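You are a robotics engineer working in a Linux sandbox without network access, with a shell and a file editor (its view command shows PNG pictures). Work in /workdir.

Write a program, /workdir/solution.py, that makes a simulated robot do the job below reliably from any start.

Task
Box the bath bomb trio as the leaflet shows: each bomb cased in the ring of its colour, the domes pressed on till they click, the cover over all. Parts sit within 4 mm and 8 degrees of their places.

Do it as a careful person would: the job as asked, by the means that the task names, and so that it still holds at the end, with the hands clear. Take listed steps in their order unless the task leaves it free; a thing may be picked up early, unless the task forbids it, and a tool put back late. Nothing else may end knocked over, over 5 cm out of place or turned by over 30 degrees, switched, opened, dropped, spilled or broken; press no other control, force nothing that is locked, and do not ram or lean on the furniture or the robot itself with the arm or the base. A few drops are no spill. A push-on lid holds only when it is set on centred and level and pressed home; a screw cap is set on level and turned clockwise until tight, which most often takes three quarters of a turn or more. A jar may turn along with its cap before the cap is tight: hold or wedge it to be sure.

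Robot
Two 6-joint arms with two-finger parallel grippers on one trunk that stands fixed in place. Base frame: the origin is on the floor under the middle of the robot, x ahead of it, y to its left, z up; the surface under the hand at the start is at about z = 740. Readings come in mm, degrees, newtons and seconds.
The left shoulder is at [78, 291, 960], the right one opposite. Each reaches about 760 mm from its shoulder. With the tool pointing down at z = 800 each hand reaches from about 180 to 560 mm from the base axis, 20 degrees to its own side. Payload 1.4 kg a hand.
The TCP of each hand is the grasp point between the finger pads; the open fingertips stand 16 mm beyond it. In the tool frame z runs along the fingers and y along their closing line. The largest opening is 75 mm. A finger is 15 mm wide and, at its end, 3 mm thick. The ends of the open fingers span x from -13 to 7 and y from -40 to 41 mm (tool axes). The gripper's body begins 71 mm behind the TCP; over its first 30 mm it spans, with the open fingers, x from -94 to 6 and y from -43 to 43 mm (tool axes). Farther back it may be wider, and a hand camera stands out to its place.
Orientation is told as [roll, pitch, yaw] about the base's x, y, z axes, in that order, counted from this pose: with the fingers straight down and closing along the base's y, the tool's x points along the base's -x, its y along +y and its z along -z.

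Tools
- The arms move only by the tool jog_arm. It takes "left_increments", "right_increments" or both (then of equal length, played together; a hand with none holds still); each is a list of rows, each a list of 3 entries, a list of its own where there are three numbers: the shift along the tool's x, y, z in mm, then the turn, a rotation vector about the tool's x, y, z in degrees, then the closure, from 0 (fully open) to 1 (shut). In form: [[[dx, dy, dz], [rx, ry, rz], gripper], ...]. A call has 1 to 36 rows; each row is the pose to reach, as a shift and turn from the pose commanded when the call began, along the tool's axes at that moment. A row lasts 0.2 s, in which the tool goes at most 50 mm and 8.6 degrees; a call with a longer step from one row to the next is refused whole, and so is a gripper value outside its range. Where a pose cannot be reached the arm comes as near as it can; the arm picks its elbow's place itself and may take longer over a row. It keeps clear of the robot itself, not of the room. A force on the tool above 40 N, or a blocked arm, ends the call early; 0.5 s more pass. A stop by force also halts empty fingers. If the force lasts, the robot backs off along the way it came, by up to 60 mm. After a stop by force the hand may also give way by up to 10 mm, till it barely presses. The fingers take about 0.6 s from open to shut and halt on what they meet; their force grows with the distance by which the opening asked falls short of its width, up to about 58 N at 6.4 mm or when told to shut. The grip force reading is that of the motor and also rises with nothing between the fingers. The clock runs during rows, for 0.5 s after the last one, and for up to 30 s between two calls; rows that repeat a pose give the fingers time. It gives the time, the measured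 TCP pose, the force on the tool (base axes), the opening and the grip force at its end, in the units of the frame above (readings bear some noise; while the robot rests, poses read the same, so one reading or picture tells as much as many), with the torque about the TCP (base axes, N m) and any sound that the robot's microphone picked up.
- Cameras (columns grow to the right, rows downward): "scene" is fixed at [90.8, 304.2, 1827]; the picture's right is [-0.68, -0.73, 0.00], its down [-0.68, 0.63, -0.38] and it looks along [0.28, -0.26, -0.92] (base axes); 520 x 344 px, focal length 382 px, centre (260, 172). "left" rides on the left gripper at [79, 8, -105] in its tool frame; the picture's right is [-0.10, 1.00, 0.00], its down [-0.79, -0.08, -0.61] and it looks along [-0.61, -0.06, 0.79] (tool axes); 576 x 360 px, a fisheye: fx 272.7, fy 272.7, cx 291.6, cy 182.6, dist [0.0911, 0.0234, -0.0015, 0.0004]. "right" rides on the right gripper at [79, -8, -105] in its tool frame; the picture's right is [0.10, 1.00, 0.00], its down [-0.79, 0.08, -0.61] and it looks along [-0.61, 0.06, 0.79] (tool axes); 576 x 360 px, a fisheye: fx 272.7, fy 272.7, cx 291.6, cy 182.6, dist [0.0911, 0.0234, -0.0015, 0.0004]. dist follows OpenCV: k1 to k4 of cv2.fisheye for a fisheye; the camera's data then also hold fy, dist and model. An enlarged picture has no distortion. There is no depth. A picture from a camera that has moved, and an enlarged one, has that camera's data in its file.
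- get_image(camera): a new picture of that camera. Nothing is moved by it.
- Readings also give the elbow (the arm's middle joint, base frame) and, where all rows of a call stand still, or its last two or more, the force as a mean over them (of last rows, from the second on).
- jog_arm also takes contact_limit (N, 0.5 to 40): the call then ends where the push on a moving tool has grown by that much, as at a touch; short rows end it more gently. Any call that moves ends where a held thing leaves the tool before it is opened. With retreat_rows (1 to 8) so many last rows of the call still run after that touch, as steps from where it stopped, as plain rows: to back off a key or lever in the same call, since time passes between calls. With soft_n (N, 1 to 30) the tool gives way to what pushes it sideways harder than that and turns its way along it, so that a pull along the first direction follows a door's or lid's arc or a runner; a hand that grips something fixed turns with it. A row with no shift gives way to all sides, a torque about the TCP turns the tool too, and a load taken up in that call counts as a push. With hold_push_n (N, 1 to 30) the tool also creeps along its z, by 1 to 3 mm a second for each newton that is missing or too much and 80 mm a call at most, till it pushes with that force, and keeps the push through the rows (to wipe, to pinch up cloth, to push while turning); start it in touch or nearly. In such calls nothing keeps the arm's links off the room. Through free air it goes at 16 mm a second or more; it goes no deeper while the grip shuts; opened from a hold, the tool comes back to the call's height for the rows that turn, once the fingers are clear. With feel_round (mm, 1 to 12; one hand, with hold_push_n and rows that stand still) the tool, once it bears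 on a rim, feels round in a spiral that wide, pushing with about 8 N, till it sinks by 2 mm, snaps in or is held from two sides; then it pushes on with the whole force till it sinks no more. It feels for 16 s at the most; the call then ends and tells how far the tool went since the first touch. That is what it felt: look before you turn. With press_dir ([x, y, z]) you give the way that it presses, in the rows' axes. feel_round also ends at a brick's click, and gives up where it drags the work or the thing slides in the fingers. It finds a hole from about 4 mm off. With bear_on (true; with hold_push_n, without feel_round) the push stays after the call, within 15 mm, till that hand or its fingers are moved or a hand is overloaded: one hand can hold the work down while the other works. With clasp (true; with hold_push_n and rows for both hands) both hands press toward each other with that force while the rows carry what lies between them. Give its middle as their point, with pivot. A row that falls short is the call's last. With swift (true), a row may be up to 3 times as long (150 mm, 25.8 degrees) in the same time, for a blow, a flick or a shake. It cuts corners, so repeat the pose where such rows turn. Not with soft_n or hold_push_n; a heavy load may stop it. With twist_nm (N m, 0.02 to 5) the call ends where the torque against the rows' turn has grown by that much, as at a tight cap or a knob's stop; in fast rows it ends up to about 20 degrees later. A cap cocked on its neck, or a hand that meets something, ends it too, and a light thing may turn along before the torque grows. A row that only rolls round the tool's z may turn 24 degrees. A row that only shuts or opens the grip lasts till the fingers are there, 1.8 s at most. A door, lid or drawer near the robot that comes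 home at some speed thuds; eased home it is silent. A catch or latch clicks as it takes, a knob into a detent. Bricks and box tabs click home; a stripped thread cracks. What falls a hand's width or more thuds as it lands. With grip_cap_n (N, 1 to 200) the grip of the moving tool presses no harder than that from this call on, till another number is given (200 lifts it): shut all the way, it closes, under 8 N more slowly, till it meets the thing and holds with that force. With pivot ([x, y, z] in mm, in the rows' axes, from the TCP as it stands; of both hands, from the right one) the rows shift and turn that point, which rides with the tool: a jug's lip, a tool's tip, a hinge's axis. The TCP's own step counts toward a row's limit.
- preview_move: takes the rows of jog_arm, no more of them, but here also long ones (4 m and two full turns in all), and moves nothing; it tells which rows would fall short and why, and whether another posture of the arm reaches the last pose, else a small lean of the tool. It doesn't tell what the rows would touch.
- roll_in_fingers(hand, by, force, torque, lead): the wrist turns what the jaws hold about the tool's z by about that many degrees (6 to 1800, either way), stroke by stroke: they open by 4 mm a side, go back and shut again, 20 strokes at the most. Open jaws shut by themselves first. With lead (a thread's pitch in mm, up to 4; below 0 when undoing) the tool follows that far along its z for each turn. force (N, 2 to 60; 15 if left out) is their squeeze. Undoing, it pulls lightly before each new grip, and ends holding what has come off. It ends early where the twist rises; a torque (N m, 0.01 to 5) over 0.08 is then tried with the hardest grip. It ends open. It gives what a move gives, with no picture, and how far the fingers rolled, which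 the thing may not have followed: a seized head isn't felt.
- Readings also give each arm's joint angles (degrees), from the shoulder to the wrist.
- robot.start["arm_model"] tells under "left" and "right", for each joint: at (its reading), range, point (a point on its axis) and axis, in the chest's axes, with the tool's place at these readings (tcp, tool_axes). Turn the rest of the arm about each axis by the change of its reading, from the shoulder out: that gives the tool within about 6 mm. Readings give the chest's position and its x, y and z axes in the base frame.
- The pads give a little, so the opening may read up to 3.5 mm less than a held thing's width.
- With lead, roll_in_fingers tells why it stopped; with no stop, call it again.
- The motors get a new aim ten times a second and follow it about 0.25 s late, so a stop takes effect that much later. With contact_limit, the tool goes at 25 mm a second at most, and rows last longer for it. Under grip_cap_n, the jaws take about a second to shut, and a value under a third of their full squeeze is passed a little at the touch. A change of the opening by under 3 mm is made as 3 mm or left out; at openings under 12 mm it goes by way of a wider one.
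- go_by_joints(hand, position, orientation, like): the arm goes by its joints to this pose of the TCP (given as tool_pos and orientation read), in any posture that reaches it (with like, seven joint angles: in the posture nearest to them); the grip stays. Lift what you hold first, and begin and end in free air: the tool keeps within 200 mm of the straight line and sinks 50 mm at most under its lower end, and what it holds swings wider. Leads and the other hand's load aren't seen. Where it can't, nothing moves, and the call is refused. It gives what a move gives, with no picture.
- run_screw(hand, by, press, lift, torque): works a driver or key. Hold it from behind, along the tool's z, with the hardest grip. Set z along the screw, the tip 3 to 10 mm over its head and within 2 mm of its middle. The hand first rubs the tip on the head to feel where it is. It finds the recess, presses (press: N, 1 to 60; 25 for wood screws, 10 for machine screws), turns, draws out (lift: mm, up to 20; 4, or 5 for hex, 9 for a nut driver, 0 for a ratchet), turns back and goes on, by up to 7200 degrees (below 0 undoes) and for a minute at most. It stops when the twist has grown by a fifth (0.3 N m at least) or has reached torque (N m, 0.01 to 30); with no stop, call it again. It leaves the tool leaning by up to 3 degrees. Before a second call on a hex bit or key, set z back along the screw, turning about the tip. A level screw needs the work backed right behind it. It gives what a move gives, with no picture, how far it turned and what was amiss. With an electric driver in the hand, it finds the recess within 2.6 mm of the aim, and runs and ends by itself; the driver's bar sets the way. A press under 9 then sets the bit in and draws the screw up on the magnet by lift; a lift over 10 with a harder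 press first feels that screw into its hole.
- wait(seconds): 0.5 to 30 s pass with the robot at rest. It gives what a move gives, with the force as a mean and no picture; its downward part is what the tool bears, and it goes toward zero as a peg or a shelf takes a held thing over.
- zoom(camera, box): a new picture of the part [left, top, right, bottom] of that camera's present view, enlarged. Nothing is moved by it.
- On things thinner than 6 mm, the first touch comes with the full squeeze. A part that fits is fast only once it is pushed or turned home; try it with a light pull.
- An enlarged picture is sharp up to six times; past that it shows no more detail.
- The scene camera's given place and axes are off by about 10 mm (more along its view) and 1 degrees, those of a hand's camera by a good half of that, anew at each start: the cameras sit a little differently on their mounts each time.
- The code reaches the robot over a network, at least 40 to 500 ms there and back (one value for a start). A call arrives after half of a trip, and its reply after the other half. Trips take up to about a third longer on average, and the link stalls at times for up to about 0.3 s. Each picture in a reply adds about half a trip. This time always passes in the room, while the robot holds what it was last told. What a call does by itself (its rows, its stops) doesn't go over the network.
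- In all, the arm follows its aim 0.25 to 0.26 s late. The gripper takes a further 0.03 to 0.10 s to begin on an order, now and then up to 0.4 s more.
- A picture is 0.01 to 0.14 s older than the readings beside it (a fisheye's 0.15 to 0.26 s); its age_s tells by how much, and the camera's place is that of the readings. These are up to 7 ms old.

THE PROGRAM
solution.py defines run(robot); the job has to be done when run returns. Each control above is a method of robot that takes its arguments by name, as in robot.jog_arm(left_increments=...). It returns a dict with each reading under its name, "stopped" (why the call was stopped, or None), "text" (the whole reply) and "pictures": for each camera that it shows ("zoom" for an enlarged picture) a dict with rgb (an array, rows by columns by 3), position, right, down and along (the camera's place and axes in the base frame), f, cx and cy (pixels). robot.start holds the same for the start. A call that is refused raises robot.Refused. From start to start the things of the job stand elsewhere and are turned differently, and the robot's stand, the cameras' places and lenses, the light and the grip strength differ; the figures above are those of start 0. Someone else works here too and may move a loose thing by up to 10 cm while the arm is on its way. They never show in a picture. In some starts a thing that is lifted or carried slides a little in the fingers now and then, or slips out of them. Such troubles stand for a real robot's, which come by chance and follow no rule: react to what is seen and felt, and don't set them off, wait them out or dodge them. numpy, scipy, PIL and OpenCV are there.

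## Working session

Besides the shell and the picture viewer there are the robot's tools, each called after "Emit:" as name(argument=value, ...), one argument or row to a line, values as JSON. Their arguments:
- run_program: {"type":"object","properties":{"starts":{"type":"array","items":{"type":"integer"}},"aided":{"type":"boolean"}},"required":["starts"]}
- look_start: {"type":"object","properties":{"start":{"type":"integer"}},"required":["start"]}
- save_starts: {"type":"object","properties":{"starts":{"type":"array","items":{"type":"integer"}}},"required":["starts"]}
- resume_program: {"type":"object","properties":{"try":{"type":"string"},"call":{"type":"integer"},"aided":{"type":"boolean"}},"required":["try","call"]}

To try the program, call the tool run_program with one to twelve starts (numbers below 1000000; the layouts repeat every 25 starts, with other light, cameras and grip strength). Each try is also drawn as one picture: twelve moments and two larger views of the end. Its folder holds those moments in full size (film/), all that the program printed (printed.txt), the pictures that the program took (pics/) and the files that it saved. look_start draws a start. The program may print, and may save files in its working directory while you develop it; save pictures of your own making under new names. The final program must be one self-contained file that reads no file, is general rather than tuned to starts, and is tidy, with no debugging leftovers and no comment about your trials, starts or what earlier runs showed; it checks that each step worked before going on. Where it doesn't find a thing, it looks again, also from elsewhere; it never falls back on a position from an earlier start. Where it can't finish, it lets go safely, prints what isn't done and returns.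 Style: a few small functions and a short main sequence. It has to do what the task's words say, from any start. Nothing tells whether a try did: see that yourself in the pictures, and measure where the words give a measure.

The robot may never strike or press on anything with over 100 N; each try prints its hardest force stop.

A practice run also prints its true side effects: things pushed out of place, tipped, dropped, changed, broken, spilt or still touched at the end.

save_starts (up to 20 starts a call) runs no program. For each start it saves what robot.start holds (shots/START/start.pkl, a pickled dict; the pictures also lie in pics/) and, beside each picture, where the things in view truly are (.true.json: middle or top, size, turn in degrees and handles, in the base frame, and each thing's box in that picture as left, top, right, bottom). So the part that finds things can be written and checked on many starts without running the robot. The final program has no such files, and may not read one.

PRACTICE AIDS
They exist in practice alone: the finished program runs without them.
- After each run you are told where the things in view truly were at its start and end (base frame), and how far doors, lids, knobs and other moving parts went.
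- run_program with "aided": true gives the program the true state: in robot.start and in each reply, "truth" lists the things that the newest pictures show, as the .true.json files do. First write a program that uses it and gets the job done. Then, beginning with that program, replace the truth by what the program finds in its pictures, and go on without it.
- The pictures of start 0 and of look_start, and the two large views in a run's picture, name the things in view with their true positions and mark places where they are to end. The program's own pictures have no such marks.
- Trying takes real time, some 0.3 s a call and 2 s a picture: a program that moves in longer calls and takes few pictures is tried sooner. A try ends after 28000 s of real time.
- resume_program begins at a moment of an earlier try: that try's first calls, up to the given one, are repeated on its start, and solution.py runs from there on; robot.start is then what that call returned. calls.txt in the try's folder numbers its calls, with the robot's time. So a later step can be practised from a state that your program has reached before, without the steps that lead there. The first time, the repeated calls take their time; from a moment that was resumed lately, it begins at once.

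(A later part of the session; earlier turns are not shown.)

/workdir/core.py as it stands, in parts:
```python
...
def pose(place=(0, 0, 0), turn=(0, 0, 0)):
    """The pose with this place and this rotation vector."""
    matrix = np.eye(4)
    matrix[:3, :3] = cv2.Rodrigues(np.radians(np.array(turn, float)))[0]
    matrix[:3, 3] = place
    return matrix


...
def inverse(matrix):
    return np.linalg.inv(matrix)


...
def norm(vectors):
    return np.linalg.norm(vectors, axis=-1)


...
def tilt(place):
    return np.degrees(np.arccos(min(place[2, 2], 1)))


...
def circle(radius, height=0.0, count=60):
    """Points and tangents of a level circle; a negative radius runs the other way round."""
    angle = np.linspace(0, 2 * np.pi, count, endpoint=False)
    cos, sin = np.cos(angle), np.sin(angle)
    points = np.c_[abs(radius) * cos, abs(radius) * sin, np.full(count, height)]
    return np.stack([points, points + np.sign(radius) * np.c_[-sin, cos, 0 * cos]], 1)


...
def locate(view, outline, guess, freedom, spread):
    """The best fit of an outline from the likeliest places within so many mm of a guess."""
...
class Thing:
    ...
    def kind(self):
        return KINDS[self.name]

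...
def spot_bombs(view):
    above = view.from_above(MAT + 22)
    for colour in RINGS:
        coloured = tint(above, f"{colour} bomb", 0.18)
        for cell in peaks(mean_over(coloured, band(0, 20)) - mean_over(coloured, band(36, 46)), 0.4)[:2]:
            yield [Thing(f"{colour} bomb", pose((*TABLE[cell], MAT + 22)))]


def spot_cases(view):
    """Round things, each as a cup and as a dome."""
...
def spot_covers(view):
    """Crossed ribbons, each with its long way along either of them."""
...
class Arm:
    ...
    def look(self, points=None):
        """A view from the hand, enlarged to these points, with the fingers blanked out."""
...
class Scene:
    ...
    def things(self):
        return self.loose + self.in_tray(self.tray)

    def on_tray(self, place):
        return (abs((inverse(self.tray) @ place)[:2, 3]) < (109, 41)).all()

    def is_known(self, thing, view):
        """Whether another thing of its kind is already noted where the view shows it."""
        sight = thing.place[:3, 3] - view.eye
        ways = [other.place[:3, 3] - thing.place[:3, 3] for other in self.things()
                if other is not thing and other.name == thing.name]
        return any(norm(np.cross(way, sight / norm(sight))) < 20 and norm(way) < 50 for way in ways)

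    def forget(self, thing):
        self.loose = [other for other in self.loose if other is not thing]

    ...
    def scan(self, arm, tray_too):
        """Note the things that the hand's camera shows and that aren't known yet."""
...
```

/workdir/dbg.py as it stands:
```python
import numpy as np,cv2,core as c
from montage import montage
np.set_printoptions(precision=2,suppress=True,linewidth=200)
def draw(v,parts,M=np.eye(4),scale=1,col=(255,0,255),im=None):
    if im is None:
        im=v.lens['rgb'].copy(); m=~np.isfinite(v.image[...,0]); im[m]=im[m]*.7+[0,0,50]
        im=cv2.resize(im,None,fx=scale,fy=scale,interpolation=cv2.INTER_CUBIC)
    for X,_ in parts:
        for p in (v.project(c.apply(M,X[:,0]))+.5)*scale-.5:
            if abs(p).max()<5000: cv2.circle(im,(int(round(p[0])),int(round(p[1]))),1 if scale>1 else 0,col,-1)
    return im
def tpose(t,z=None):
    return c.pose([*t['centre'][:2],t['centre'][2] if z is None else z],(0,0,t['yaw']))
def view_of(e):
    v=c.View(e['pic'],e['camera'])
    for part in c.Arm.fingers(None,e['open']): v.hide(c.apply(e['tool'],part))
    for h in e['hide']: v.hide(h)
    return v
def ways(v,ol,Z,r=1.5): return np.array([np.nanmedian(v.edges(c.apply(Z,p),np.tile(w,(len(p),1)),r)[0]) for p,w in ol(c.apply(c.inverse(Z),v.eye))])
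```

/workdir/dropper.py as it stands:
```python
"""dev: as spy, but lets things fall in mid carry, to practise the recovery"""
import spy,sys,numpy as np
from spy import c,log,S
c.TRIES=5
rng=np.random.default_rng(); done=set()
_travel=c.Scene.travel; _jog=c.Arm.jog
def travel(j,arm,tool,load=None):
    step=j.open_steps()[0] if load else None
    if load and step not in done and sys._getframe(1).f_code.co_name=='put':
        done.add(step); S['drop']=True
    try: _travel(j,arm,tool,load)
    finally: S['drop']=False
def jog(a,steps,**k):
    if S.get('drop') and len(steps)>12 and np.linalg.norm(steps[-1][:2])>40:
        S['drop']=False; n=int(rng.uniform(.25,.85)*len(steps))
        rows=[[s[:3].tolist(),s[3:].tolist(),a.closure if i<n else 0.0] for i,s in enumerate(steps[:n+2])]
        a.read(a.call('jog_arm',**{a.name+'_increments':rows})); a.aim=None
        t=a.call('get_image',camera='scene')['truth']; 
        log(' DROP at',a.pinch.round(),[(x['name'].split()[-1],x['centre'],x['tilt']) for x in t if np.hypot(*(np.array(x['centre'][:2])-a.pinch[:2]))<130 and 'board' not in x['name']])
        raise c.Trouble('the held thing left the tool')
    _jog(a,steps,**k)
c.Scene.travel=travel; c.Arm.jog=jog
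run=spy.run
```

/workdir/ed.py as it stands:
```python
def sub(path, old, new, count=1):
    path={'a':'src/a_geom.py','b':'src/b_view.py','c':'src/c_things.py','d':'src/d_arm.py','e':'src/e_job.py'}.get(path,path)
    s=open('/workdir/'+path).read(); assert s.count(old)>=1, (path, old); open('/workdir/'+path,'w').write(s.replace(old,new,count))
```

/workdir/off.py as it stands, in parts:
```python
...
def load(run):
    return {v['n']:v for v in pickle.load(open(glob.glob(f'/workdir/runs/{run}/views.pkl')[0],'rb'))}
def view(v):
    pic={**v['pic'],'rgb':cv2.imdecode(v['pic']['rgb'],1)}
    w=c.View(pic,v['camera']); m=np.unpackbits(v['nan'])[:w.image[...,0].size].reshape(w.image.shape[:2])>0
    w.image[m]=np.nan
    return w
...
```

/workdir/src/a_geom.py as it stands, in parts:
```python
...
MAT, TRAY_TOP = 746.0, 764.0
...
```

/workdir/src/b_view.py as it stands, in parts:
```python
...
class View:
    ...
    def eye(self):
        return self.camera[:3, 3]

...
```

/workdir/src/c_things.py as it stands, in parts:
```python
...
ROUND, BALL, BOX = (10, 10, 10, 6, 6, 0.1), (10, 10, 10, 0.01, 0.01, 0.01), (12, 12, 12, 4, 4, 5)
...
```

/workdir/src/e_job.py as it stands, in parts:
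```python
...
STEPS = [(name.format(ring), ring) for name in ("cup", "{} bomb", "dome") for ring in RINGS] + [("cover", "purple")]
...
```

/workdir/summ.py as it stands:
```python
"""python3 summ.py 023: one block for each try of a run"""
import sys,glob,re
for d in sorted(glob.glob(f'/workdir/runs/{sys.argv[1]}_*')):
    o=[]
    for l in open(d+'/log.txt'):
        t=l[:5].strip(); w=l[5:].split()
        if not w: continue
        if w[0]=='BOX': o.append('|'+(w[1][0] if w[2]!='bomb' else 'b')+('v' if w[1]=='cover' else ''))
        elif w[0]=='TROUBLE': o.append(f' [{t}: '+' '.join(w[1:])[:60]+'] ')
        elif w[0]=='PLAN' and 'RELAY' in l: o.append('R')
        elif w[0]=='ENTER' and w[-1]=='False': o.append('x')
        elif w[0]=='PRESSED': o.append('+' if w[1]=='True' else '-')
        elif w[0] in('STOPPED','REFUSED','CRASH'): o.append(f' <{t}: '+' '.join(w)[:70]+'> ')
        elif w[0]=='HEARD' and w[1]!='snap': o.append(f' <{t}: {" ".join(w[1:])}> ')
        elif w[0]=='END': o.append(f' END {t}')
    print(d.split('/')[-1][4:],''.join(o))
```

Emit:
run_program(
  starts=[26,28,29,31],
  aided=true,
)

```text
start 26: the program ran to its end; ended at 1256 s after 660 calls; force stops 0; side effects: none; picture: runs/033_start26/film.png
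truly, at the start (base frame, mm): gift tray middle [426.0, -1.0, 755.0], turned -176.0 degrees; case cup middle [451.0, -110.0, 760.0], turned -75.0 degrees; small bath bomb middle [456.0, 333.0, 768.0], turned -164.0 degrees; case cup middle [579.0, 445.0, 754.0], turned -132.0 degrees; small bath bomb middle [289.0, 365.0, 768.0], turned -170.0 degrees; case cup middle [404.0, 454.0, 760.0], turned 167.0 degrees; small bath bomb middle [350.0, 214.0, 768.0], turned 22.0 degrees; ribboned cover middle [566.0, -314.0, 787.0], turned 110.0 degrees; case dome middle [342.0, -122.0, 762.0], turned 95.0 degrees; case dome middle [350.0, -240.0, 762.0], turned 116.0 degrees; case dome middle [411.0, -400.0, 761.0], turned -127.0 degrees; bath bomb board middle [399.0, 40.0, 747.0], turned -90.0 degrees
truly, at the end (base frame, mm): gift tray middle [426.0, -2.0, 755.0], turned -176.0 degrees; case cup middle [477.0, -74.0, 760.0], turned -163.0 degrees; small bath bomb middle [494.0, -3.0, 774.0], turned -173.0 degrees; case cup middle [362.0, -9.0, 771.0], turned 143.0 degrees; small bath bomb middle [425.0, -2.0, 778.0], turned -54.0 degrees; case cup middle [426.0, -2.0, 766.0], turned -168.0 degrees; small bath bomb middle [357.0, -1.0, 780.0], turned 32.0 degrees; ribboned cover middle [567.0, -314.0, 787.0], turned 110.0 degrees; case dome middle [398.0, -158.0, 762.0], turned 63.0 degrees; case dome middle [350.0, -240.0, 762.0], turned 116.0 degrees; case dome middle [411.0, -400.0, 760.0], turned -127.0 degrees
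cup, orange ring: the held thing left the tool
cup, purple ring: the held thing left the tool
cup, green ring: the held thing left the tool
orange bomb, orange ring: the held thing left the tool
purple bomb, purple ring: the held thing left the tool
green bomb, green ring: the held thing left the tool
dome, orange ring: the held thing left the tool
dome, orange ring: the cup isn't seen in its ring
dome, orange ring: the dome isn't seen where it should be
dome, orange ring: the cup isn't seen in its ring
dome, orange ring: the cup isn't seen in its ring
Not done: dome (orange ring), dome (purple ring), dome (green ring), cover (purple ring)

start 28: the program ran to its end; ended at 1430 s after 779 calls; force stops 0; side effects: none; picture: runs/033_start28/film.png
truly, at the start (base frame, mm): gift tray middle [449.0, 40.0, 755.0], turned -90.0 degrees; case cup middle [532.0, -25.0, 760.0], turned -86.0 degrees; small bath bomb middle [356.0, 425.0, 768.0], turned -1.0 degrees; case cup middle [470.0, 284.0, 760.0], turned -137.0 degrees; small bath bomb middle [447.0, 487.0, 762.0], turned 93.0 degrees; case cup middle [540.0, 389.0, 760.0], turned -95.0 degrees; small bath bomb middle [333.0, 118.0, 768.0], turned -135.0 degrees; ribboned cover middle [542.0, -334.0, 788.0], turned -48.0 degrees; case dome middle [318.0, 15.0, 762.0], turned 58.0 degrees; case dome middle [379.0, -399.0, 761.0], turned -154.0 degrees; case dome middle [296.0, -207.0, 762.0], turned 53.0 degrees; bath bomb board middle [399.0, 40.0, 747.0], turned -90.0 degrees
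truly, at the end (base frame, mm): gift tray middle [449.0, 40.0, 755.0], turned -90.0 degrees; case cup middle [449.0, 107.0, 766.0], turned -56.0 degrees; small bath bomb middle [356.0, 425.0, 768.0], turned -1.0 degrees; case cup middle [448.0, 41.0, 766.0], turned -149.0 degrees; small bath bomb middle [447.0, 487.0, 762.0], turned 93.0 degrees; case cup middle [453.0, 38.0, 785.0], turned -152.0 degrees; small bath bomb middle [333.0, 118.0, 768.0], turned -135.0 degrees; ribboned cover middle [542.0, -334.0, 788.0], turned -48.0 degrees; case dome middle [318.0, 15.0, 762.0], turned 58.0 degrees; case dome middle [379.0, -399.0, 761.0], turned -154.0 degrees; case dome middle [296.0, -207.0, 762.0], turned 53.0 degrees
truly, parts that move: brown carton left bottom flap turns from 90 (shut) to 0 (open) degrees: 0 at the start, 0 to 0 on the way, 0 at the end; brown carton front bottom flap turns from 90 (shut) to 0 (open) degrees: 0 at the start, 0 to 0 on the way, 0 at the end; brown carton back bottom flap turns from 90 (shut) to 0 (open) degrees: 0 at the start, 0 to 0 on the way, 0 at the end
cup, orange ring: the held thing left the tool
cup, purple ring: the held thing left the tool
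cup, green ring: the held thing left the tool
cup, green ring: no cup is found
cup, green ring: no cup is found
cup, green ring: no cup is found
cup, green ring: no cup is found
Not done: cup (green ring), orange bomb (orange ring), purple bomb (purple ring), green bomb (green ring), dome (orange ring), dome (purple ring), dome (green ring), cover (purple ring)

start 29: the program ran to its end; ended at 1241 s after 886 calls; force stops 0; side effects: trio purple on the floor; picture: runs/033_start29/film.png
truly, at the start (base frame, mm): gift tray middle [380.0, 127.0, 755.0], turned -171.0 degrees; case cup middle [520.0, 254.0, 760.0], turned 17.0 degrees; small bath bomb middle [408.0, 539.0, 762.0], turned -9.0 degrees; case cup middle [273.0, 337.0, 760.0], turned 158.0 degrees; small bath bomb middle [339.0, 450.0, 768.0], turned 123.0 degrees; case cup middle [570.0, 506.0, 754.0], turned -93.0 degrees; small bath bomb middle [405.0, 248.0, 768.0], turned -136.0 degrees; ribboned cover middle [473.0, -276.0, 788.0], turned -88.0 degrees; case dome middle [316.0, -74.0, 762.0], turned -90.0 degrees; case dome middle [271.0, -154.0, 762.0], turned -170.0 degrees; case dome middle [284.0, -288.0, 762.0], turned 38.0 degrees; bath bomb board middle [380.0, 85.0, 747.0], turned -90.0 degrees
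truly, at the end (base frame, mm): gift tray middle [380.0, 127.0, 755.0], turned -171.0 degrees; case cup middle [446.0, 138.0, 766.0], turned 73.0 degrees; small bath bomb middle [446.0, 138.0, 778.0], turned -149.0 degrees; case cup middle [379.0, 128.0, 766.0], turned 75.0 degrees; case cup middle [311.0, 118.0, 766.0], turned -141.0 degrees; small bath bomb middle [557.0, 141.0, 762.0], turned 19.0 degrees; ribboned cover middle [473.0, -276.0, 788.0], turned -88.0 degrees; case dome middle [316.0, -74.0, 762.0], turned -90.0 degrees; case dome middle [271.0, -154.0, 762.0], turned -170.0 degrees; case dome middle [284.0, -288.0, 762.0], turned 38.0 degrees
cup, orange ring: the held thing left the tool
cup, purple ring: the held thing left the tool
cup, green ring: the held thing left the tool
orange bomb, orange ring: the held thing left the tool
purple bomb, purple ring: the held thing left the tool
purple bomb, purple ring: no purple bomb is found
purple bomb, purple ring: no purple bomb is found
purple bomb, purple ring: no purple bomb is found
purple bomb, purple ring: no purple bomb is found
Not done: purple bomb (purple ring), green bomb (green ring), dome (orange ring), dome (purple ring), dome (green ring), cover (purple ring)

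start 31: the program ran to its end; ended at 1762 s after 1048 calls; force stops 0; side effects: none; picture: runs/033_start31/film.png
truly, at the start (base frame, mm): gift tray middle [408.0, 19.0, 755.0], turned -90.0 degrees; case cup middle [294.0, -55.0, 760.0], turned -168.0 degrees; small bath bomb middle [314.0, 336.0, 768.0], turned -19.0 degrees; case cup middle [569.0, 392.0, 760.0], turned 171.0 degrees; small bath bomb middle [434.0, 333.0, 768.0], turned 77.0 degrees; case cup middle [319.0, 261.0, 760.0], turned -4.0 degrees; small bath bomb middle [338.0, 177.0, 768.0], turned 27.0 degrees; ribboned cover middle [502.0, -280.0, 788.0], turned -91.0 degrees; case dome middle [319.0, 29.0, 762.0], turned 3.0 degrees; case dome middle [307.0, -288.0, 762.0], turned -37.0 degrees; case dome middle [391.0, -364.0, 762.0], turned -91.0 degrees; bath bomb board middle [410.0, 6.0, 747.0], turned -91.0 degrees; bath bomb leaflet middle [716.0, 63.0, 873.0], turned -93.0 degrees
truly, at the end (base frame, mm): gift tray middle [452.0, -28.0, 755.0], turned -91.0 degrees; case cup middle [451.0, 41.0, 766.0], turned -156.0 degrees; small bath bomb middle [316.0, 335.0, 768.0], turned -19.0 degrees; case cup middle [606.0, 366.0, 754.0], turned 159.0 degrees; small bath bomb middle [436.0, 331.0, 768.0], turned 77.0 degrees; case cup middle [451.0, -27.0, 766.0], turned -10.0 degrees; small bath bomb middle [339.0, 175.0, 768.0], turned 27.0 degrees; ribboned cover middle [503.0, -282.0, 788.0], turned -91.0 degrees; case dome middle [320.0, 29.0, 762.0], turned 3.0 degrees; case dome middle [308.0, -289.0, 762.0], turned -37.0 degrees; case dome middle [392.0, -365.0, 762.0], turned -91.0 degrees
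cup, orange ring: the held thing left the tool
cup, purple ring: the held thing left the tool
cup, purple ring: the cup doesn't go in
cup, purple ring: the cup doesn't go in
cup, purple ring: the cup doesn't go in
cup, purple ring: the cup isn't seen where it should be
Not done: cup (purple ring), cup (green ring), orange bomb (orange ring), purple bomb (purple ring), green bomb (green ring), dome (orange ring), dome (purple ring), dome (green ring), cover (purple ring)
```

```bash
cd /workdir; python3 summ.py 033 | sed 's/the held thing left the tool/DROP/g'; grep -h -E "DROP" runs/033_*/log.txt | sed 's/\.0//g' | cut -c1-230
```

```text
start26 |c <186: thud>  [186: DROP] |c|c [330: DROP] |c|c [476: DROP] |c|b [606: DROP] |b|b [677: DROP] |b|b [819: DROP] |b|d [894: DROP] |dR [1016: the cup isn't seen in its ring] |d [1070: the dome isn't seen where it should be] |d [1150: the cup isn't seen in its ring] |d [1219: the cup isn't seen in its ring]  END 1255
start28 |c [193: DROP] |c|c [269: DROP] |c|c [392: DROP] |c [644: no cup is found] |c [903: no cup is found] |c [1163: no cup is found] |c [1418: no cup is found]  END 1429
start29 |c [169: DROP] |c|c [275: DROP] |c|c [392: DROP] |c|b [494: DROP] |b|b [607: DROP]  <613: thud> |b [773: no purple bomb is found] |b [922: no purple bomb is found] |b [1071: no purple bomb is found] |b [1230: no purple bomb is found]  END 1240
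start31 |c [160: DROP] |cR|c [320: DROP] |cxxx [748: the cup doesn't go in] |cxxx [1188: the cup doesn't go in] |cxxx [1673: the cup doesn't go in] |cR [1747: the cup isn't seen where it should be]  END 1762
 186  DROP at [451. -67. 857.] [('tray', [426, -1, 755], 0), ('cup', [459, -103, 760], 0), ('dome', [342, -122, 762], 0)]
 330  DROP at [395. 353. 845.] [('bomb', [456, 333, 768], 0), ('bomb', [289, 365, 768], 0), ('cup', [413, 386, 764], 25)]
 476  DROP at [344.   7. 841.] [('tray', [426, -1, 755], 0), ('cup', [373, 25, 778], 0), ('cup', [425, -1, 766], 0), ('dome', [342, -122, 762], 0)]
 606  DROP at [477.  10. 838.] [('tray', [426, -2, 755], 0), ('cup', [473, -77, 760], 0), ('bomb', [494, -3, 774], 119), ('cup', [358, -5, 766], 0), ('cup', [425, -2, 766], 0)]
 677  DROP at [384.  71. 846.] [('tray', [426, -2, 755], 0), ('cup', [358, -5, 766], 0), ('bomb', [408, 70, 768], 129), ('cup', [425, -2, 766], 0)]
 819  DROP at [341.  -3. 846.] [('tray', [426, -2, 755], 0), ('cup', [362, -9, 771], 44), ('bomb', [425, -2, 778], 153), ('cup', [425, -2, 766], 0), ('bomb', [357, -1, 780], 9), ('dome', [342, -122, 762], 0)]
 894  DROP at [429. -35. 834.] [('tray', [426, -2, 755], 0), ('cup', [473, -77, 760], 0), ('bomb', [494, -3, 774], 119), ('cup', [362, -9, 771], 44), ('bomb', [425, -2, 778], 153), ('cup', [425, -2, 766], 0), ('bomb', [357, -1, 78
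 193  DROP at [435. 114. 832.] [('tray', [449, 40, 755], 0), ('cup', [450, 107, 766], 0), ('bomb', [333, 118, 768], 0)]
 269  DROP at [439. 102. 832.] [('tray', [449, 40, 755], 0), ('cup', [449, 107, 766], 0), ('cup', [461, 170, 760], 0), ('bomb', [333, 118, 768], 0)]
 392  DROP at [431.  -4. 827.] [('tray', [449, 40, 755], 0), ('cup', [449, 107, 766], 0), ('cup', [448, 41, 766], 0), ('cup', [453, 38, 785], 38), ('dome', [318, 15, 762], 0)]
 169  DROP at [432. 138. 835.] [('tray', [380, 127, 755], 0), ('cup', [458, 160, 778], 0), ('bomb', [405, 248, 768], 0)]
 275  DROP at [366. 129. 835.] [('tray', [380, 127, 755], 0), ('cup', [446, 138, 766], 0), ('cup', [379, 130, 768], 8), ('bomb', [405, 248, 768], 0)]
 392  DROP at [392. 264. 835.] [('cup', [423, 295, 760], 0), ('bomb', [405, 248, 768], 0)]
 494  DROP at [421. 252. 835.] [('cup', [446, 138, 766], 0), ('bomb', [437, 280, 768], 61), ('bomb', [402, 243, 768], 15)]
 607  DROP at [354. 216. 846.] [('tray', [380, 127, 755], 0), ('cup', [446, 138, 766], 0), ('bomb', [446, 138, 778], 61), ('cup', [379, 128, 766], 0), ('cup', [311, 118, 766], 0)]
 160  DROP at [368.  14. 837.] [('tray', [408, 19, 755], 0), ('cup', [343, -13, 763], 14), ('dome', [318, 30, 762], 0)]
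 320  DROP at [406.  -2. 839.] [('tray', [408, 19, 755], 0), ('cup', [407, 88, 766], 0), ('cup', [409, 20, 766], 0), ('dome', [318, 31, 762], 0)]
```

```bash
cd /workdir && awk '$1>=320 && $1<=520' runs/033_start31/log.txt | grep -v -E "iden_.* 0\.[0-3]|settle" | cut -c1-170 | head -40
```

```text
 320  DROP at [406.  -2. 839.] [('tray', [408.0, 19.0, 755.0], 0), ('cup', [407.0, 88.0, 766.0], 0), ('cup', [409.0, 20.0, 766.0], 0), ('dome', [318.0, 31.0, 762.0], 0)]
 320  TROUBLE the held thing left the tool
 344     72 read_tray 0.85 (407.2 -2.7 763.7|-0.2 0.2|-91.9) d(-1.3 1.2 -0.3)  T(408, 19, 755) t0 y-90
 344 BOX cup purple call 209 cpu 32 drag [[[0.3, 0.0], [0.0, 0.0], [-0.0, -0.0]], [[0.0, 0.0], [0.0, 0.0], [0.0, 0.0]]]
 344     76 iden_cup 0.48 (399.5 -75.4 778.8|4.3 3.2) d(-2.4 -2.1 4.8)  T(409, 20, 766) t0 rel(-1.0 1.0)
 344     77 iden_dome 0.49 (398.5 -76.3 780.0|2.7 2.8) d(-12.3 -10.1 34.0)  T(318, 31, 762) t0
 344     79 iden_dome 0.44 (404.9 58.0 767.6|5.4 3.6) d(-14.3 -31.6 21.6)  T(318, 31, 762) t0
 355     86 iden_cup 0.86 (410.6 65.3 778.5|-0.1 -0.0) d(1.6 -2.3 4.5)  T(407, 88, 766) t0 rel(-69.0 -1.0)
 355     87 iden_dome 0.47 (409.3 66.5 757.5|5.3 -2.8) d(-19.0 -19.2 11.5)  T(318, 31, 762) t0
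 368     90 iden_cup 0.47 (400.3 -58.3 781.5|-0.0 -0.3) d(-1.8 7.3 7.5)  T(409, 20, 766) t0 rel(-1.0 1.0)
 368     93 iden_dome 0.50 (418.5 53.1 737.2|-0.1 3.4) d(-2.5 0.6 -8.8)  T(318, 31, 762) t0
 376     98 iden_cup 0.46 (391.1 -57.8 782.7|0.4 -0.4) d(-6.5 7.1 8.7)  T(409, 20, 766) t0 rel(-1.0 1.0)
 376    100 iden_cup 0.90 (407.0 65.3 779.8|0.1 -0.2) d(-2.2 1.5 5.8)  T(407, 88, 766) t0 rel(-69.0 -1.0)
 376    101 iden_dome 0.43 (431.9 54.5 729.7|-7.9 3.6) d(3.7 -1.0 -16.3)  T(318, 31, 762) t0
 406    110 iden_cup 0.48 (405.4 -57.9 777.4|-0.4 -0.2) d(-6.4 4.2 3.4)  T(409, 20, 766) t0 rel(-1.0 1.0)
 406    111 iden_dome 0.54 (410.1 -108.0 725.5|2.3 -2.7) d(-6.5 -16.1 -20.5)  T(318, 31, 762) t0
 414    112 iden_cup 0.96 (409.3 66.5 779.9|-0.0 -0.4) d(-2.0 2.1 5.9)  T(407, 88, 766) t0 rel(-69.0 -1.0)
 414    113 iden_dome 0.46 (425.7 41.2 734.6|-5.9 9.5) d(-0.0 -0.9 -11.4)  T(318, 31, 762) t0
 414    114 iden_cup 0.42 (398.5 -50.3 778.8|0.2 -0.5) d(-3.2 7.6 4.8)  T(409, 20, 766) t0 rel(-1.0 1.0)
 434    121 iden_dome 0.41 (431.4 108.9 721.8|-1.5 -3.1) d(4.8 5.8 -24.2)  T(318, 31, 762) t0
 434    124 iden_cup 0.48 (386.9 -84.6 784.5|1.7 -0.1) d(-2.6 -8.1 10.5)  T(409, 20, 766) t0 rel(-1.0 1.0)
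 434    125 iden_dome 0.48 (396.9 -72.5 763.8|2.2 0.5) d(-10.9 -14.3 17.8)  T(318, 31, 762) t0
 447    128 iden_dome 0.82 (316.8 11.5 743.8|0.3 -0.3) d(-0.3 1.1 -2.2)  T(318, 31, 762) t0
 463    131 iden_cup 0.44 (400.5 -90.5 782.5|0.3 -0.2) d(-1.3 -10.2 8.5)  T(409, 20, 766) t0 rel(-1.0 1.0)
 471    134 iden_cup 0.87 (408.6 67.5 778.6|0.2 -0.6) d(-0.7 1.4 4.6)  T(407, 88, 766) t0 rel(-69.0 -1.0)
 471    135 iden_dome 0.41 (419.6 43.4 736.8|1.8 -1.4) d(-8.3 7.7 -9.2)  T(318, 31, 762) t0
 471    137 iden_dome 0.80 (318.6 10.1 741.3|0.1 -0.2) d(-0.6 -0.5 -4.7)  T(318, 31, 762) t0
 479    140 iden_cup 0.85 (411.6 67.3 779.9|-0.2 -0.6) d(-1.4 3.6 5.9)  T(407, 88, 766) t0 rel(-69.0 -1.0)
 479    141 iden_dome 0.42 (413.0 69.5 759.1|-0.7 -7.4) d(-6.5 39.7 13.1)  T(318, 31, 762) t0
```

```bash
cd /workdir && awk '$1>=392 && $1<=650' runs/033_start28/log.txt | grep -E "iden_cup" | grep "rel(" | cut -c1-130 | head -24; awk '$1>=894' runs/033_start26/log.txt | grep -B7 -A1 "TROUBLE the dome isn" | cut -c1-140
```

```text
 426    109 iden_cup 0.54 (420.6 -27.8 783.3|-0.3 0.2) d(-2.9 -3.1 9.3)  T(453, 38, 785) t38 rel(2.0 4.0)
 426    111 iden_cup 0.67 (438.3 113.1 780.9|-0.3 0.2) d(-2.5 -3.8 6.9)  T(449, 107, 766) t0 rel(-67.0 0.0)
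 426    113 iden_cup 0.49 (431.0 46.4 782.0|-4.4 -7.3) d(-11.6 -15.0 8.0)  T(448, 41, 766) t0 rel(-1.0 -1.0)
 426    115 iden_cup 0.18 (396.0 214.8 805.5|6.1 -2.0) d(1.2 4.1 31.5)  T(449, 107, 766) t0 rel(-67.0 0.0)
 441    117 iden_cup 0.46 (417.9 -13.7 782.1|0.2 -0.3) d(-1.8 5.2 8.1)  T(448, 41, 766) t0 rel(-1.0 -1.0)
 441    119 iden_cup 0.92 (435.3 110.3 779.9|-0.4 -0.0) d(-1.7 0.8 5.9)  T(449, 107, 766) t0 rel(-67.0 0.0)
 441    121 iden_cup 0.58 (427.3 45.7 794.5|-10.9 14.5) d(-5.8 5.1 20.5)  T(448, 41, 766) t0 rel(-1.0 -1.0)
 441    123 iden_cup 0.32 (621.1 178.4 773.8|3.2 -0.7) d(2.1 -0.2 -0.2)  T(449, 107, 766) t0 rel(-67.0 0.0)
 441    125 iden_cup 0.16 (408.5 335.3 766.0|-1.8 -4.6) d(7.9 20.6 -8.0)  T(449, 107, 766) t0 rel(-67.0 0.0)
 452    127 iden_cup 0.36 (630.5 186.9 777.2|2.5 0.5) d(5.8 3.3 3.2)  T(449, 107, 766) t0 rel(-67.0 0.0)
 452    129 iden_cup 0.29 (631.7 224.8 788.7|0.4 -3.8) d(-2.5 -10.2 14.7)  T(449, 107, 766) t0 rel(-67.0 0.0)
 467    134 iden_cup 0.73 (439.0 115.2 778.8|-0.8 -0.0) d(-1.4 -5.1 4.8)  T(449, 107, 766) t0 rel(-67.0 0.0)
 477    137 iden_cup 0.49 (410.3 -29.0 783.3|0.3 0.3) d(-6.4 -1.3 9.3)  T(453, 38, 785) t38 rel(2.0 4.0)
 477    139 iden_cup 0.68 (436.4 111.4 778.7|0.2 0.3) d(2.4 -3.1 4.7)  T(449, 107, 766) t0 rel(-67.0 0.0)
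 477    141 iden_cup 0.14 (394.8 234.2 781.2|5.7 -8.5) d(10.8 23.7 7.2)  T(449, 107, 766) t0 rel(-67.0 0.0)
 493    143 iden_cup 0.86 (434.0 111.0 779.7|0.3 -0.3) d(-1.7 0.5 5.7)  T(449, 107, 766) t0 rel(-67.0 0.0)
 493    145 iden_cup 0.27 (626.8 175.6 797.3|2.2 -0.7) d(10.8 -5.9 23.3)  T(449, 107, 766) t0 rel(-67.0 0.0)
 493    147 iden_cup 0.09 (407.9 324.0 772.5|-9.3 -0.6) d(22.1 10.2 -1.5)  T(449, 107, 766) t0 rel(-67.0 0.0)
 493    149 iden_cup 0.16 (427.4 69.0 740.1|5.0 2.6) d(7.2 18.1 -33.9)  T(448, 41, 766) t0 rel(-1.0 -1.0)
 503    151 iden_cup 0.86 (434.0 111.0 778.6|0.4 -0.3) d(-0.8 2.1 4.6)  T(449, 107, 766) t0 rel(-67.0 0.0)
 503    153 iden_cup 0.32 (419.3 -19.3 766.0|0.8 1.8) d(5.4 -2.2 -8.0)  T(453, 38, 785) t38 rel(2.0 4.0)
 503    155 iden_cup 0.36 (431.1 38.0 788.4|-6.3 6.7) d(-9.5 11.2 14.4)  T(448, 41, 766) t0 rel(-1.0 -1.0)
 503    157 iden_cup 0.10 (411.8 336.9 756.1|2.1 -1.7) d(15.2 15.8 -17.9)  T(449, 107, 766) t0 rel(-67.0 0.0)
 503    159 iden_cup 0.13 (407.3 235.6 753.8|4.6 5.5) d(16.4 -5.2 -20.2)  T(449, 107, 766) t0 rel(-67.0 0.0)
1033   release at (94.5 139.7 -17.9|-0.9 -0.3)
1050      LEANT l 1.0 travel
1055      LEANT l 1.0 travel
1055    219 read_tray 0.99 (408.9 0.9 763.7|-0.1 -0.3|-175.5) d(-0.8 1.1 -0.3)  T(426, -2, 755) t0 y-176
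1055 BOX dome orange call 566 cpu 78 drag [[[0.2, -0.0], [0.5, 0.2], [-0.0, 0.1]], [[0.0, 0.0], [0.3, 0.0], [-0.1, -0.2]]]
1055  PLAN r r307 lean20 swing-14 c0.4 w57 -> r r517 lean20 swing0 c0.3 w57 
1070    220 meas_dome 0.14 (354.1 -157.1 751.7|2.2 -1.8) d(24.2 -18.8 6.0)  T(401, -156, 762) t0
1070  TROUBLE the dome isn't seen where it should be
1089    221 read_tray 0.99 (408.1 1.2 763.8|-0.0 -0.3|-175.6) d(-0.1 0.8 -0.2)  T(426, -2, 755) t0 y-176
```

```bash
cd /workdir && cat off.py | head -20; cat > t48.py <<'EOF'
from off import *
import sys,time,glob
def askew(w,kind,P,tilt=30,spread=9):
    return max((c.locate(w,kind.outline,c.pose(P[:3,3],way),kind.freedom,spread) for way in c.circle(tilt,count=6)[:,0]),key=lambda f:f[0])
V=load('033_start28'); t=time.time(); k=0
for n,v in V.items() if isinstance(V,dict) else enumerate(V):
    if v and v['who']=='identify' and v['name'] in('cup','dome') and .25<v['g']<.78 and n<260:
        w=view(v); g,P=askew(w,c.KINDS[v['name']],v['P']); k+=1
        if g>.6: print(n,v['name'],round(v['g'],2),'->',round(g,2),P[:3,3].round(),round(c.tilt(P)))
print(k,(time.time()-t)/k)
EOF
python3 t48.py
```

```text
"""dev: offline access to the saved views"""
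import pickle,glob,cv2,numpy as np,core as c
from dbg import draw,tpose,ways
def load(run):
    return {v['n']:v for v in pickle.load(open(glob.glob(f'/workdir/runs/{run}/views.pkl')[0],'rb'))}
def view(v):
    pic={**v['pic'],'rgb':cv2.imdecode(v['pic']['rgb'],1)}
    w=c.View(pic,v['camera']); m=np.unpackbits(v['nan'])[:w.image[...,0].size].reshape(w.image.shape[:2])>0
    w.image[m]=np.nan
    return w
ORIGIN={'cup':14,'dome':-15.7,'cover':-42,'bomb':0}
def truth_rel(v,t_est):
    """true origin of the thing in the true tray's frame"""
    key={'bomb':'small'}.get(v['name'].split()[-1],v['name'].split()[-1])
    Y=[y for y in v['truth'] if 'tray' in y['name']][0]
    T=[t for t in v['truth'] if key in t['name']]
    L=[c.apply(c.inverse(tpose(Y,764)),t['centre'])+(0,0,ORIGIN[v['name'].split()[-1]]) for t in T]
    k=np.argmin([c.norm(l-t_est) for l in L]); return L[k],T[k]
48 dome 0.71 -> 0.75 [ 324. -388.  754.] 13
50 dome 0.78 -> 0.79 [302.  29. 742.] 1
111 cup 0.67 -> 0.67 [438. 113. 781.] 0
113 cup 0.49 -> 0.85 [429.  50. 797.] 39
121 cup 0.58 -> 0.76 [426.  46. 796.] 38
134 cup 0.73 -> 0.62 [439. 115. 779.] 1
139 cup 0.68 -> 0.61 [441. 117. 773.] 3
155 cup 0.36 -> 0.8 [425.  47. 795.] 38
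168 cup 0.32 -> 0.69 [431.  46. 795.] 39
203 cup 0.41 -> 0.82 [427.  48. 793.] 38
219 cup 0.73 -> 0.73 [438. 113. 781.] 0
221 cup 0.42 -> 0.64 [426.  45. 802.] 40
230 cup 0.63 -> 0.79 [427.  47. 796.] 38
238 cup 0.76 -> 0.75 [436. 111. 779.] 0
91 0.6671061227609824
```

```bash
cd /workdir && cat > e1.py <<'EOF'
from ed import sub
sub('c','''    missed: int = 0    # looks in a row that didn't show it
''','')
sub('e','''            thing.missed += 1
            if thing.missed > 2 or not self.on_tray(thing.place):
                self.forget(thing)
''','''            self.forget(thing)
''')
sub('e','''        thing.place, thing.missed = place, 0
''','''        thing.place = place
''')
sub('e','''        ways = [other.place[:3, 3] - thing.place[:3, 3] for other in self.things()
                if other is not thing and other.name == thing.name]
''','''        ways = [other.place[:3, 3] - thing.place[:3, 3] for other in self.things()
                if other is not thing and other.name == thing.name and tilt(inverse(other.place) @ thing.place) < 25]
''')
sub('e','''    def scan(self, arm, tray_too):
        """Note the things that the hand's camera shows and that aren't known yet."""
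''','''    def scan(self, arm, missing, fallen):
        """Note the things that the hand's camera shows and that aren't known yet. Fallen ones may be on the tray."""
''')
sub('e','''        for guesses in (*spot_bombs(view), *spot_covers(view), *spot_cases(view)):
            point = guesses[0].place[:3, 3]
            if (norm(point[:2] - view.eye[:2]) < radius and (tray_too or not self.on_tray(guesses[0].place))
                    and all(norm(thing.place[:2, 3] - point[:2]) > 30 for thing in self.loose)):
                self.identify(arm, guesses)

    def identify(self, arm, guesses):
        """Take a close look at something, and note it as what fits it well. A ring looks much like a cup."""
        view = arm.look(np.concatenate([thing.body for thing in guesses]))
        fits = [(*locate(view, thing.kind.outline, thing.place, thing.kind.freedom, 24), thing) for thing in guesses]
        score, place, thing = max(fits, key=lambda found: found[0])
        thing.place = place
        least = 0.78 if thing.name == "cover" or thing.name == "cup" and self.on_tray(place) else 0.6
        if score > least and -25 < place[2, 3] - thing.kind.rest - MAT < 45 and not self.is_known(thing, view):
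            self.loose.append(thing)

    def survey(self, wanted, near):
        """Look round till all the wanted things are known."""
        tour = self.tour(near)
        while Counter(wanted) - Counter(thing.name for thing in self.loose) and (arm := next(tour, None)):
            self.scan(arm, near is not None)
''','''        in_rings = [[Thing(name, self.tray @ seat_of(name, ring))] for name, ring in STEPS if name in missing]
        for guesses in (*in_rings, *spot_bombs(view), *spot_covers(view), *spot_cases(view)):
            name, place = guesses[0].name, guesses[0].place
            if (norm(place[:2, 3] - view.eye[:2]) < radius and (fallen or not self.on_tray(place))
                    and all(norm(thing.place[:2, 3] - place[:2, 3]) > 30 for thing in self.loose
                            if thing.name == name or not fallen)):
                self.identify(arm, [thing for thing in guesses if thing.name in missing], fallen)

    def identify(self, arm, guesses, fallen):
        """Take a close look at something, and note it as what fits it well. A ring looks much like a cup."""
        view = arm.look(np.concatenate([thing.body for thing in guesses]))
        fits = [(*locate(view, thing.kind.outline, thing.place, thing.kind.freedom, 24), thing) for thing in guesses]
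        score, place, thing = max(fits, key=lambda found: found[0])
        least = 0.75 if thing.name == "cover" or thing.name == "cup" and self.on_tray(place) else 0.6
        if fallen and 0.25 < score < least and thing.kind.freedom is ROUND:
            least, askew = 0.75, [pose(place[:3, 3], turn) for turn in circle(30, count=6)[:, 0]]
            score, place = max((locate(view, thing.kind.outline, guess, ROUND, 9) for guess in askew), key=first)
        thing.place = place
        if score > least and -25 < place[2, 3] - thing.kind.rest - MAT < 55 and not self.is_known(thing, view):
            self.loose.append(thing)

    def survey(self, wanted, near):
        """Look round till all the wanted things are known. Those that were lost are sought near a place first."""
        tour = self.tour(near)
        while (missing := Counter(wanted) - Counter(thing.name for thing in self.loose)) and (arm := next(tour, None)):
            self.scan(arm, missing, near is not None)
''')
EOF
echo
```

```text
(no output)
```

```bash
cd /workdir && ls && wc -l src/*.py core.py && cat solution.py | head -20 && cat e1.py
```

```text
__pycache__
an1.py
build.py
cam.py
col.py
core.py
cups.pkl
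dbg.py
dev.py
dev_solution.py
diag.py
dropper.py
e1.py
ed.py
exp.py
expk.py
fing.py
fitk.py
fitk2.py
fitk3.py
geo1.py
kin.py
lab.py
montage.py
mv.py
mv2.py
o1.txt
o2.txt
o3.txt
off.py
old
p1.txt
p2.txt
pics
plan_all.py
plot.py
pnp.py
pnp2.py
probe.py
rec.py
runs
sh.py
shots
show_starts.py
solution.py
spy.py
src
start0
summ.py
t1.py
t10.py
t11.py
t12.py
t13.py
t14.py
t15.py
t16.py
t17.py
t18.py
t19.py
t2.py
t20.py
t21.py
t22.py
t23.py
t24.py
t25.py
t26.py
t27.py
t28.py
t29.py
t3.py
t30.py
t31.py
t32.py
t33.py
t34.py
t35.py
t4.py
t40.py
t41.py
t42.py
t43.py
t44.py
t45.py
t46.py
t47.py
t48.py
t5.py
t6.py
t7.py
t8.py
t9.py
truecam009.pkl
truths.py
v
   128 src/a_geom.py
   141 src/b_view.py
   223 src/c_things.py
   300 src/d_arm.py
   489 src/e_job.py
  1281 core.py
  2562 total
import sys; sys.path.insert(0,'/workdir')
from dropper import run
from ed import sub
sub('c','''    missed: int = 0    # looks in a row that didn't show it
''','')
sub('e','''            thing.missed += 1
            if thing.missed > 2 or not self.on_tray(thing.place):
                self.forget(thing)
''','''            self.forget(thing)
''')
sub('e','''        thing.place, thing.missed = place, 0
''','''        thing.place = place
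''')
sub('e','''        ways = [other.place[:3, 3] - thing.place[:3, 3] for other in self.things()
                if other is not thing and other.name == thing.name]
''','''        ways = [other.place[:3, 3] - thing.place[:3, 3] for other in self.things()
                if other is not thing and other.name == thing.name and tilt(inverse(other.place) @ thing.place) < 25]
''')
sub('e','''    def scan(self, arm, tray_too):
        """Note the things that the hand's camera shows and that aren't known yet."""
''','''    def scan(self, arm, missing, fallen):
        """Note the things that the hand's camera shows and that aren't known yet. Fallen ones may be on the tray."""
''')
sub('e','''        for guesses in (*spot_bombs(view), *spot_covers(view), *spot_cases(view)):
            point = guesses[0].place[:3, 3]
            if (norm(point[:2] - view.eye[:2]) < radius and (tray_too or not self.on_tray(guesses[0].place))
                    and all(norm(thing.place[:2, 3] - point[:2]) > 30 for thing in self.loose)):
                self.identify(arm, guesses)

    def identify(self, arm, guesses):
        """Take a close look at something, and note it as what fits it well. A ring looks much like a cup."""
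        view = arm.look(np.concatenate([thing.body for thing in guesses]))
        fits = [(*locate(view, thing.kind.outline, thing.place, thing.kind.freedom, 24), thing) for thing in guesses]
        score, place, thing = max(fits, key=lambda found: found[0])
        thing.place = place
        least = 0.78 if thing.name == "cover" or thing.name == "cup" and self.on_tray(place) else 0.6
        if score > least and -25 < place[2, 3] - thing.kind.rest - MAT < 45 and not self.is_known(thing, view):
            self.loose.append(thing)

    def survey(self, wanted, near):
        """Look round till all the wanted things are known."""
        tour = self.tour(near)
        while Counter(wanted) - Counter(thing.name for thing in self.loose) and (arm := next(tour, None)):
            self.scan(arm, near is not None)
''','''        in_rings = [[Thing(name, self.tray @ seat_of(name, ring))] for name, ring in STEPS if name in missing]
        for guesses in (*in_rings, *spot_bombs(view), *spot_covers(view), *spot_cases(view)):
            name, place = guesses[0].name, guesses[0].place
            if (norm(place[:2, 3] - view.eye[:2]) < radius and (fallen or not self.on_tray(place))
                    and all(norm(thing.place[:2, 3] - place[:2, 3]) > 30 for thing in self.loose
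                            if thing.name == name or not fallen)):
                self.identify(arm, [thing for thing in guesses if thing.name in missing], fallen)

    def identify(self, arm, guesses, fallen):
        """Take a close look at something, and note it as what fits it well. A ring looks much like a cup."""
        view = arm.look(np.concatenate([thing.body for thing in guesses]))
        fits = [(*locate(view, thing.kind.outline, thing.place, thing.kind.freedom, 24), thing) for thing in guesses]
        score, place, thing = max(fits, key=lambda found: found[0])
        least = 0.75 if thing.name == "cover" or thing.name == "cup" and self.on_tray(place) else 0.6
        if fallen and 0.25 < score < least and thing.kind.freedom is ROUND:
            least, askew = 0.75, [pose(place[:3, 3], turn) for turn in circle(30, count=6)[:, 0]]
            score, place = max((locate(view, thing.kind.outline, guess, ROUND, 9) for guess in askew), key=first)
        thing.place = place
        if score > least and -25 < place[2, 3] - thing.kind.rest - MAT < 55 and not self.is_known(thing, view):
            self.loose.append(thing)

    def survey(self, wanted, near):
        """Look round till all the wanted things are known. Those that were lost are sought near a place first."""
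        tour = self.tour(near)
        while (missing := Counter(wanted) - Counter(thing.name for thing in self.loose)) and (arm := next(tour, None)):
            self.scan(arm, missing, near is not None)
''')
```

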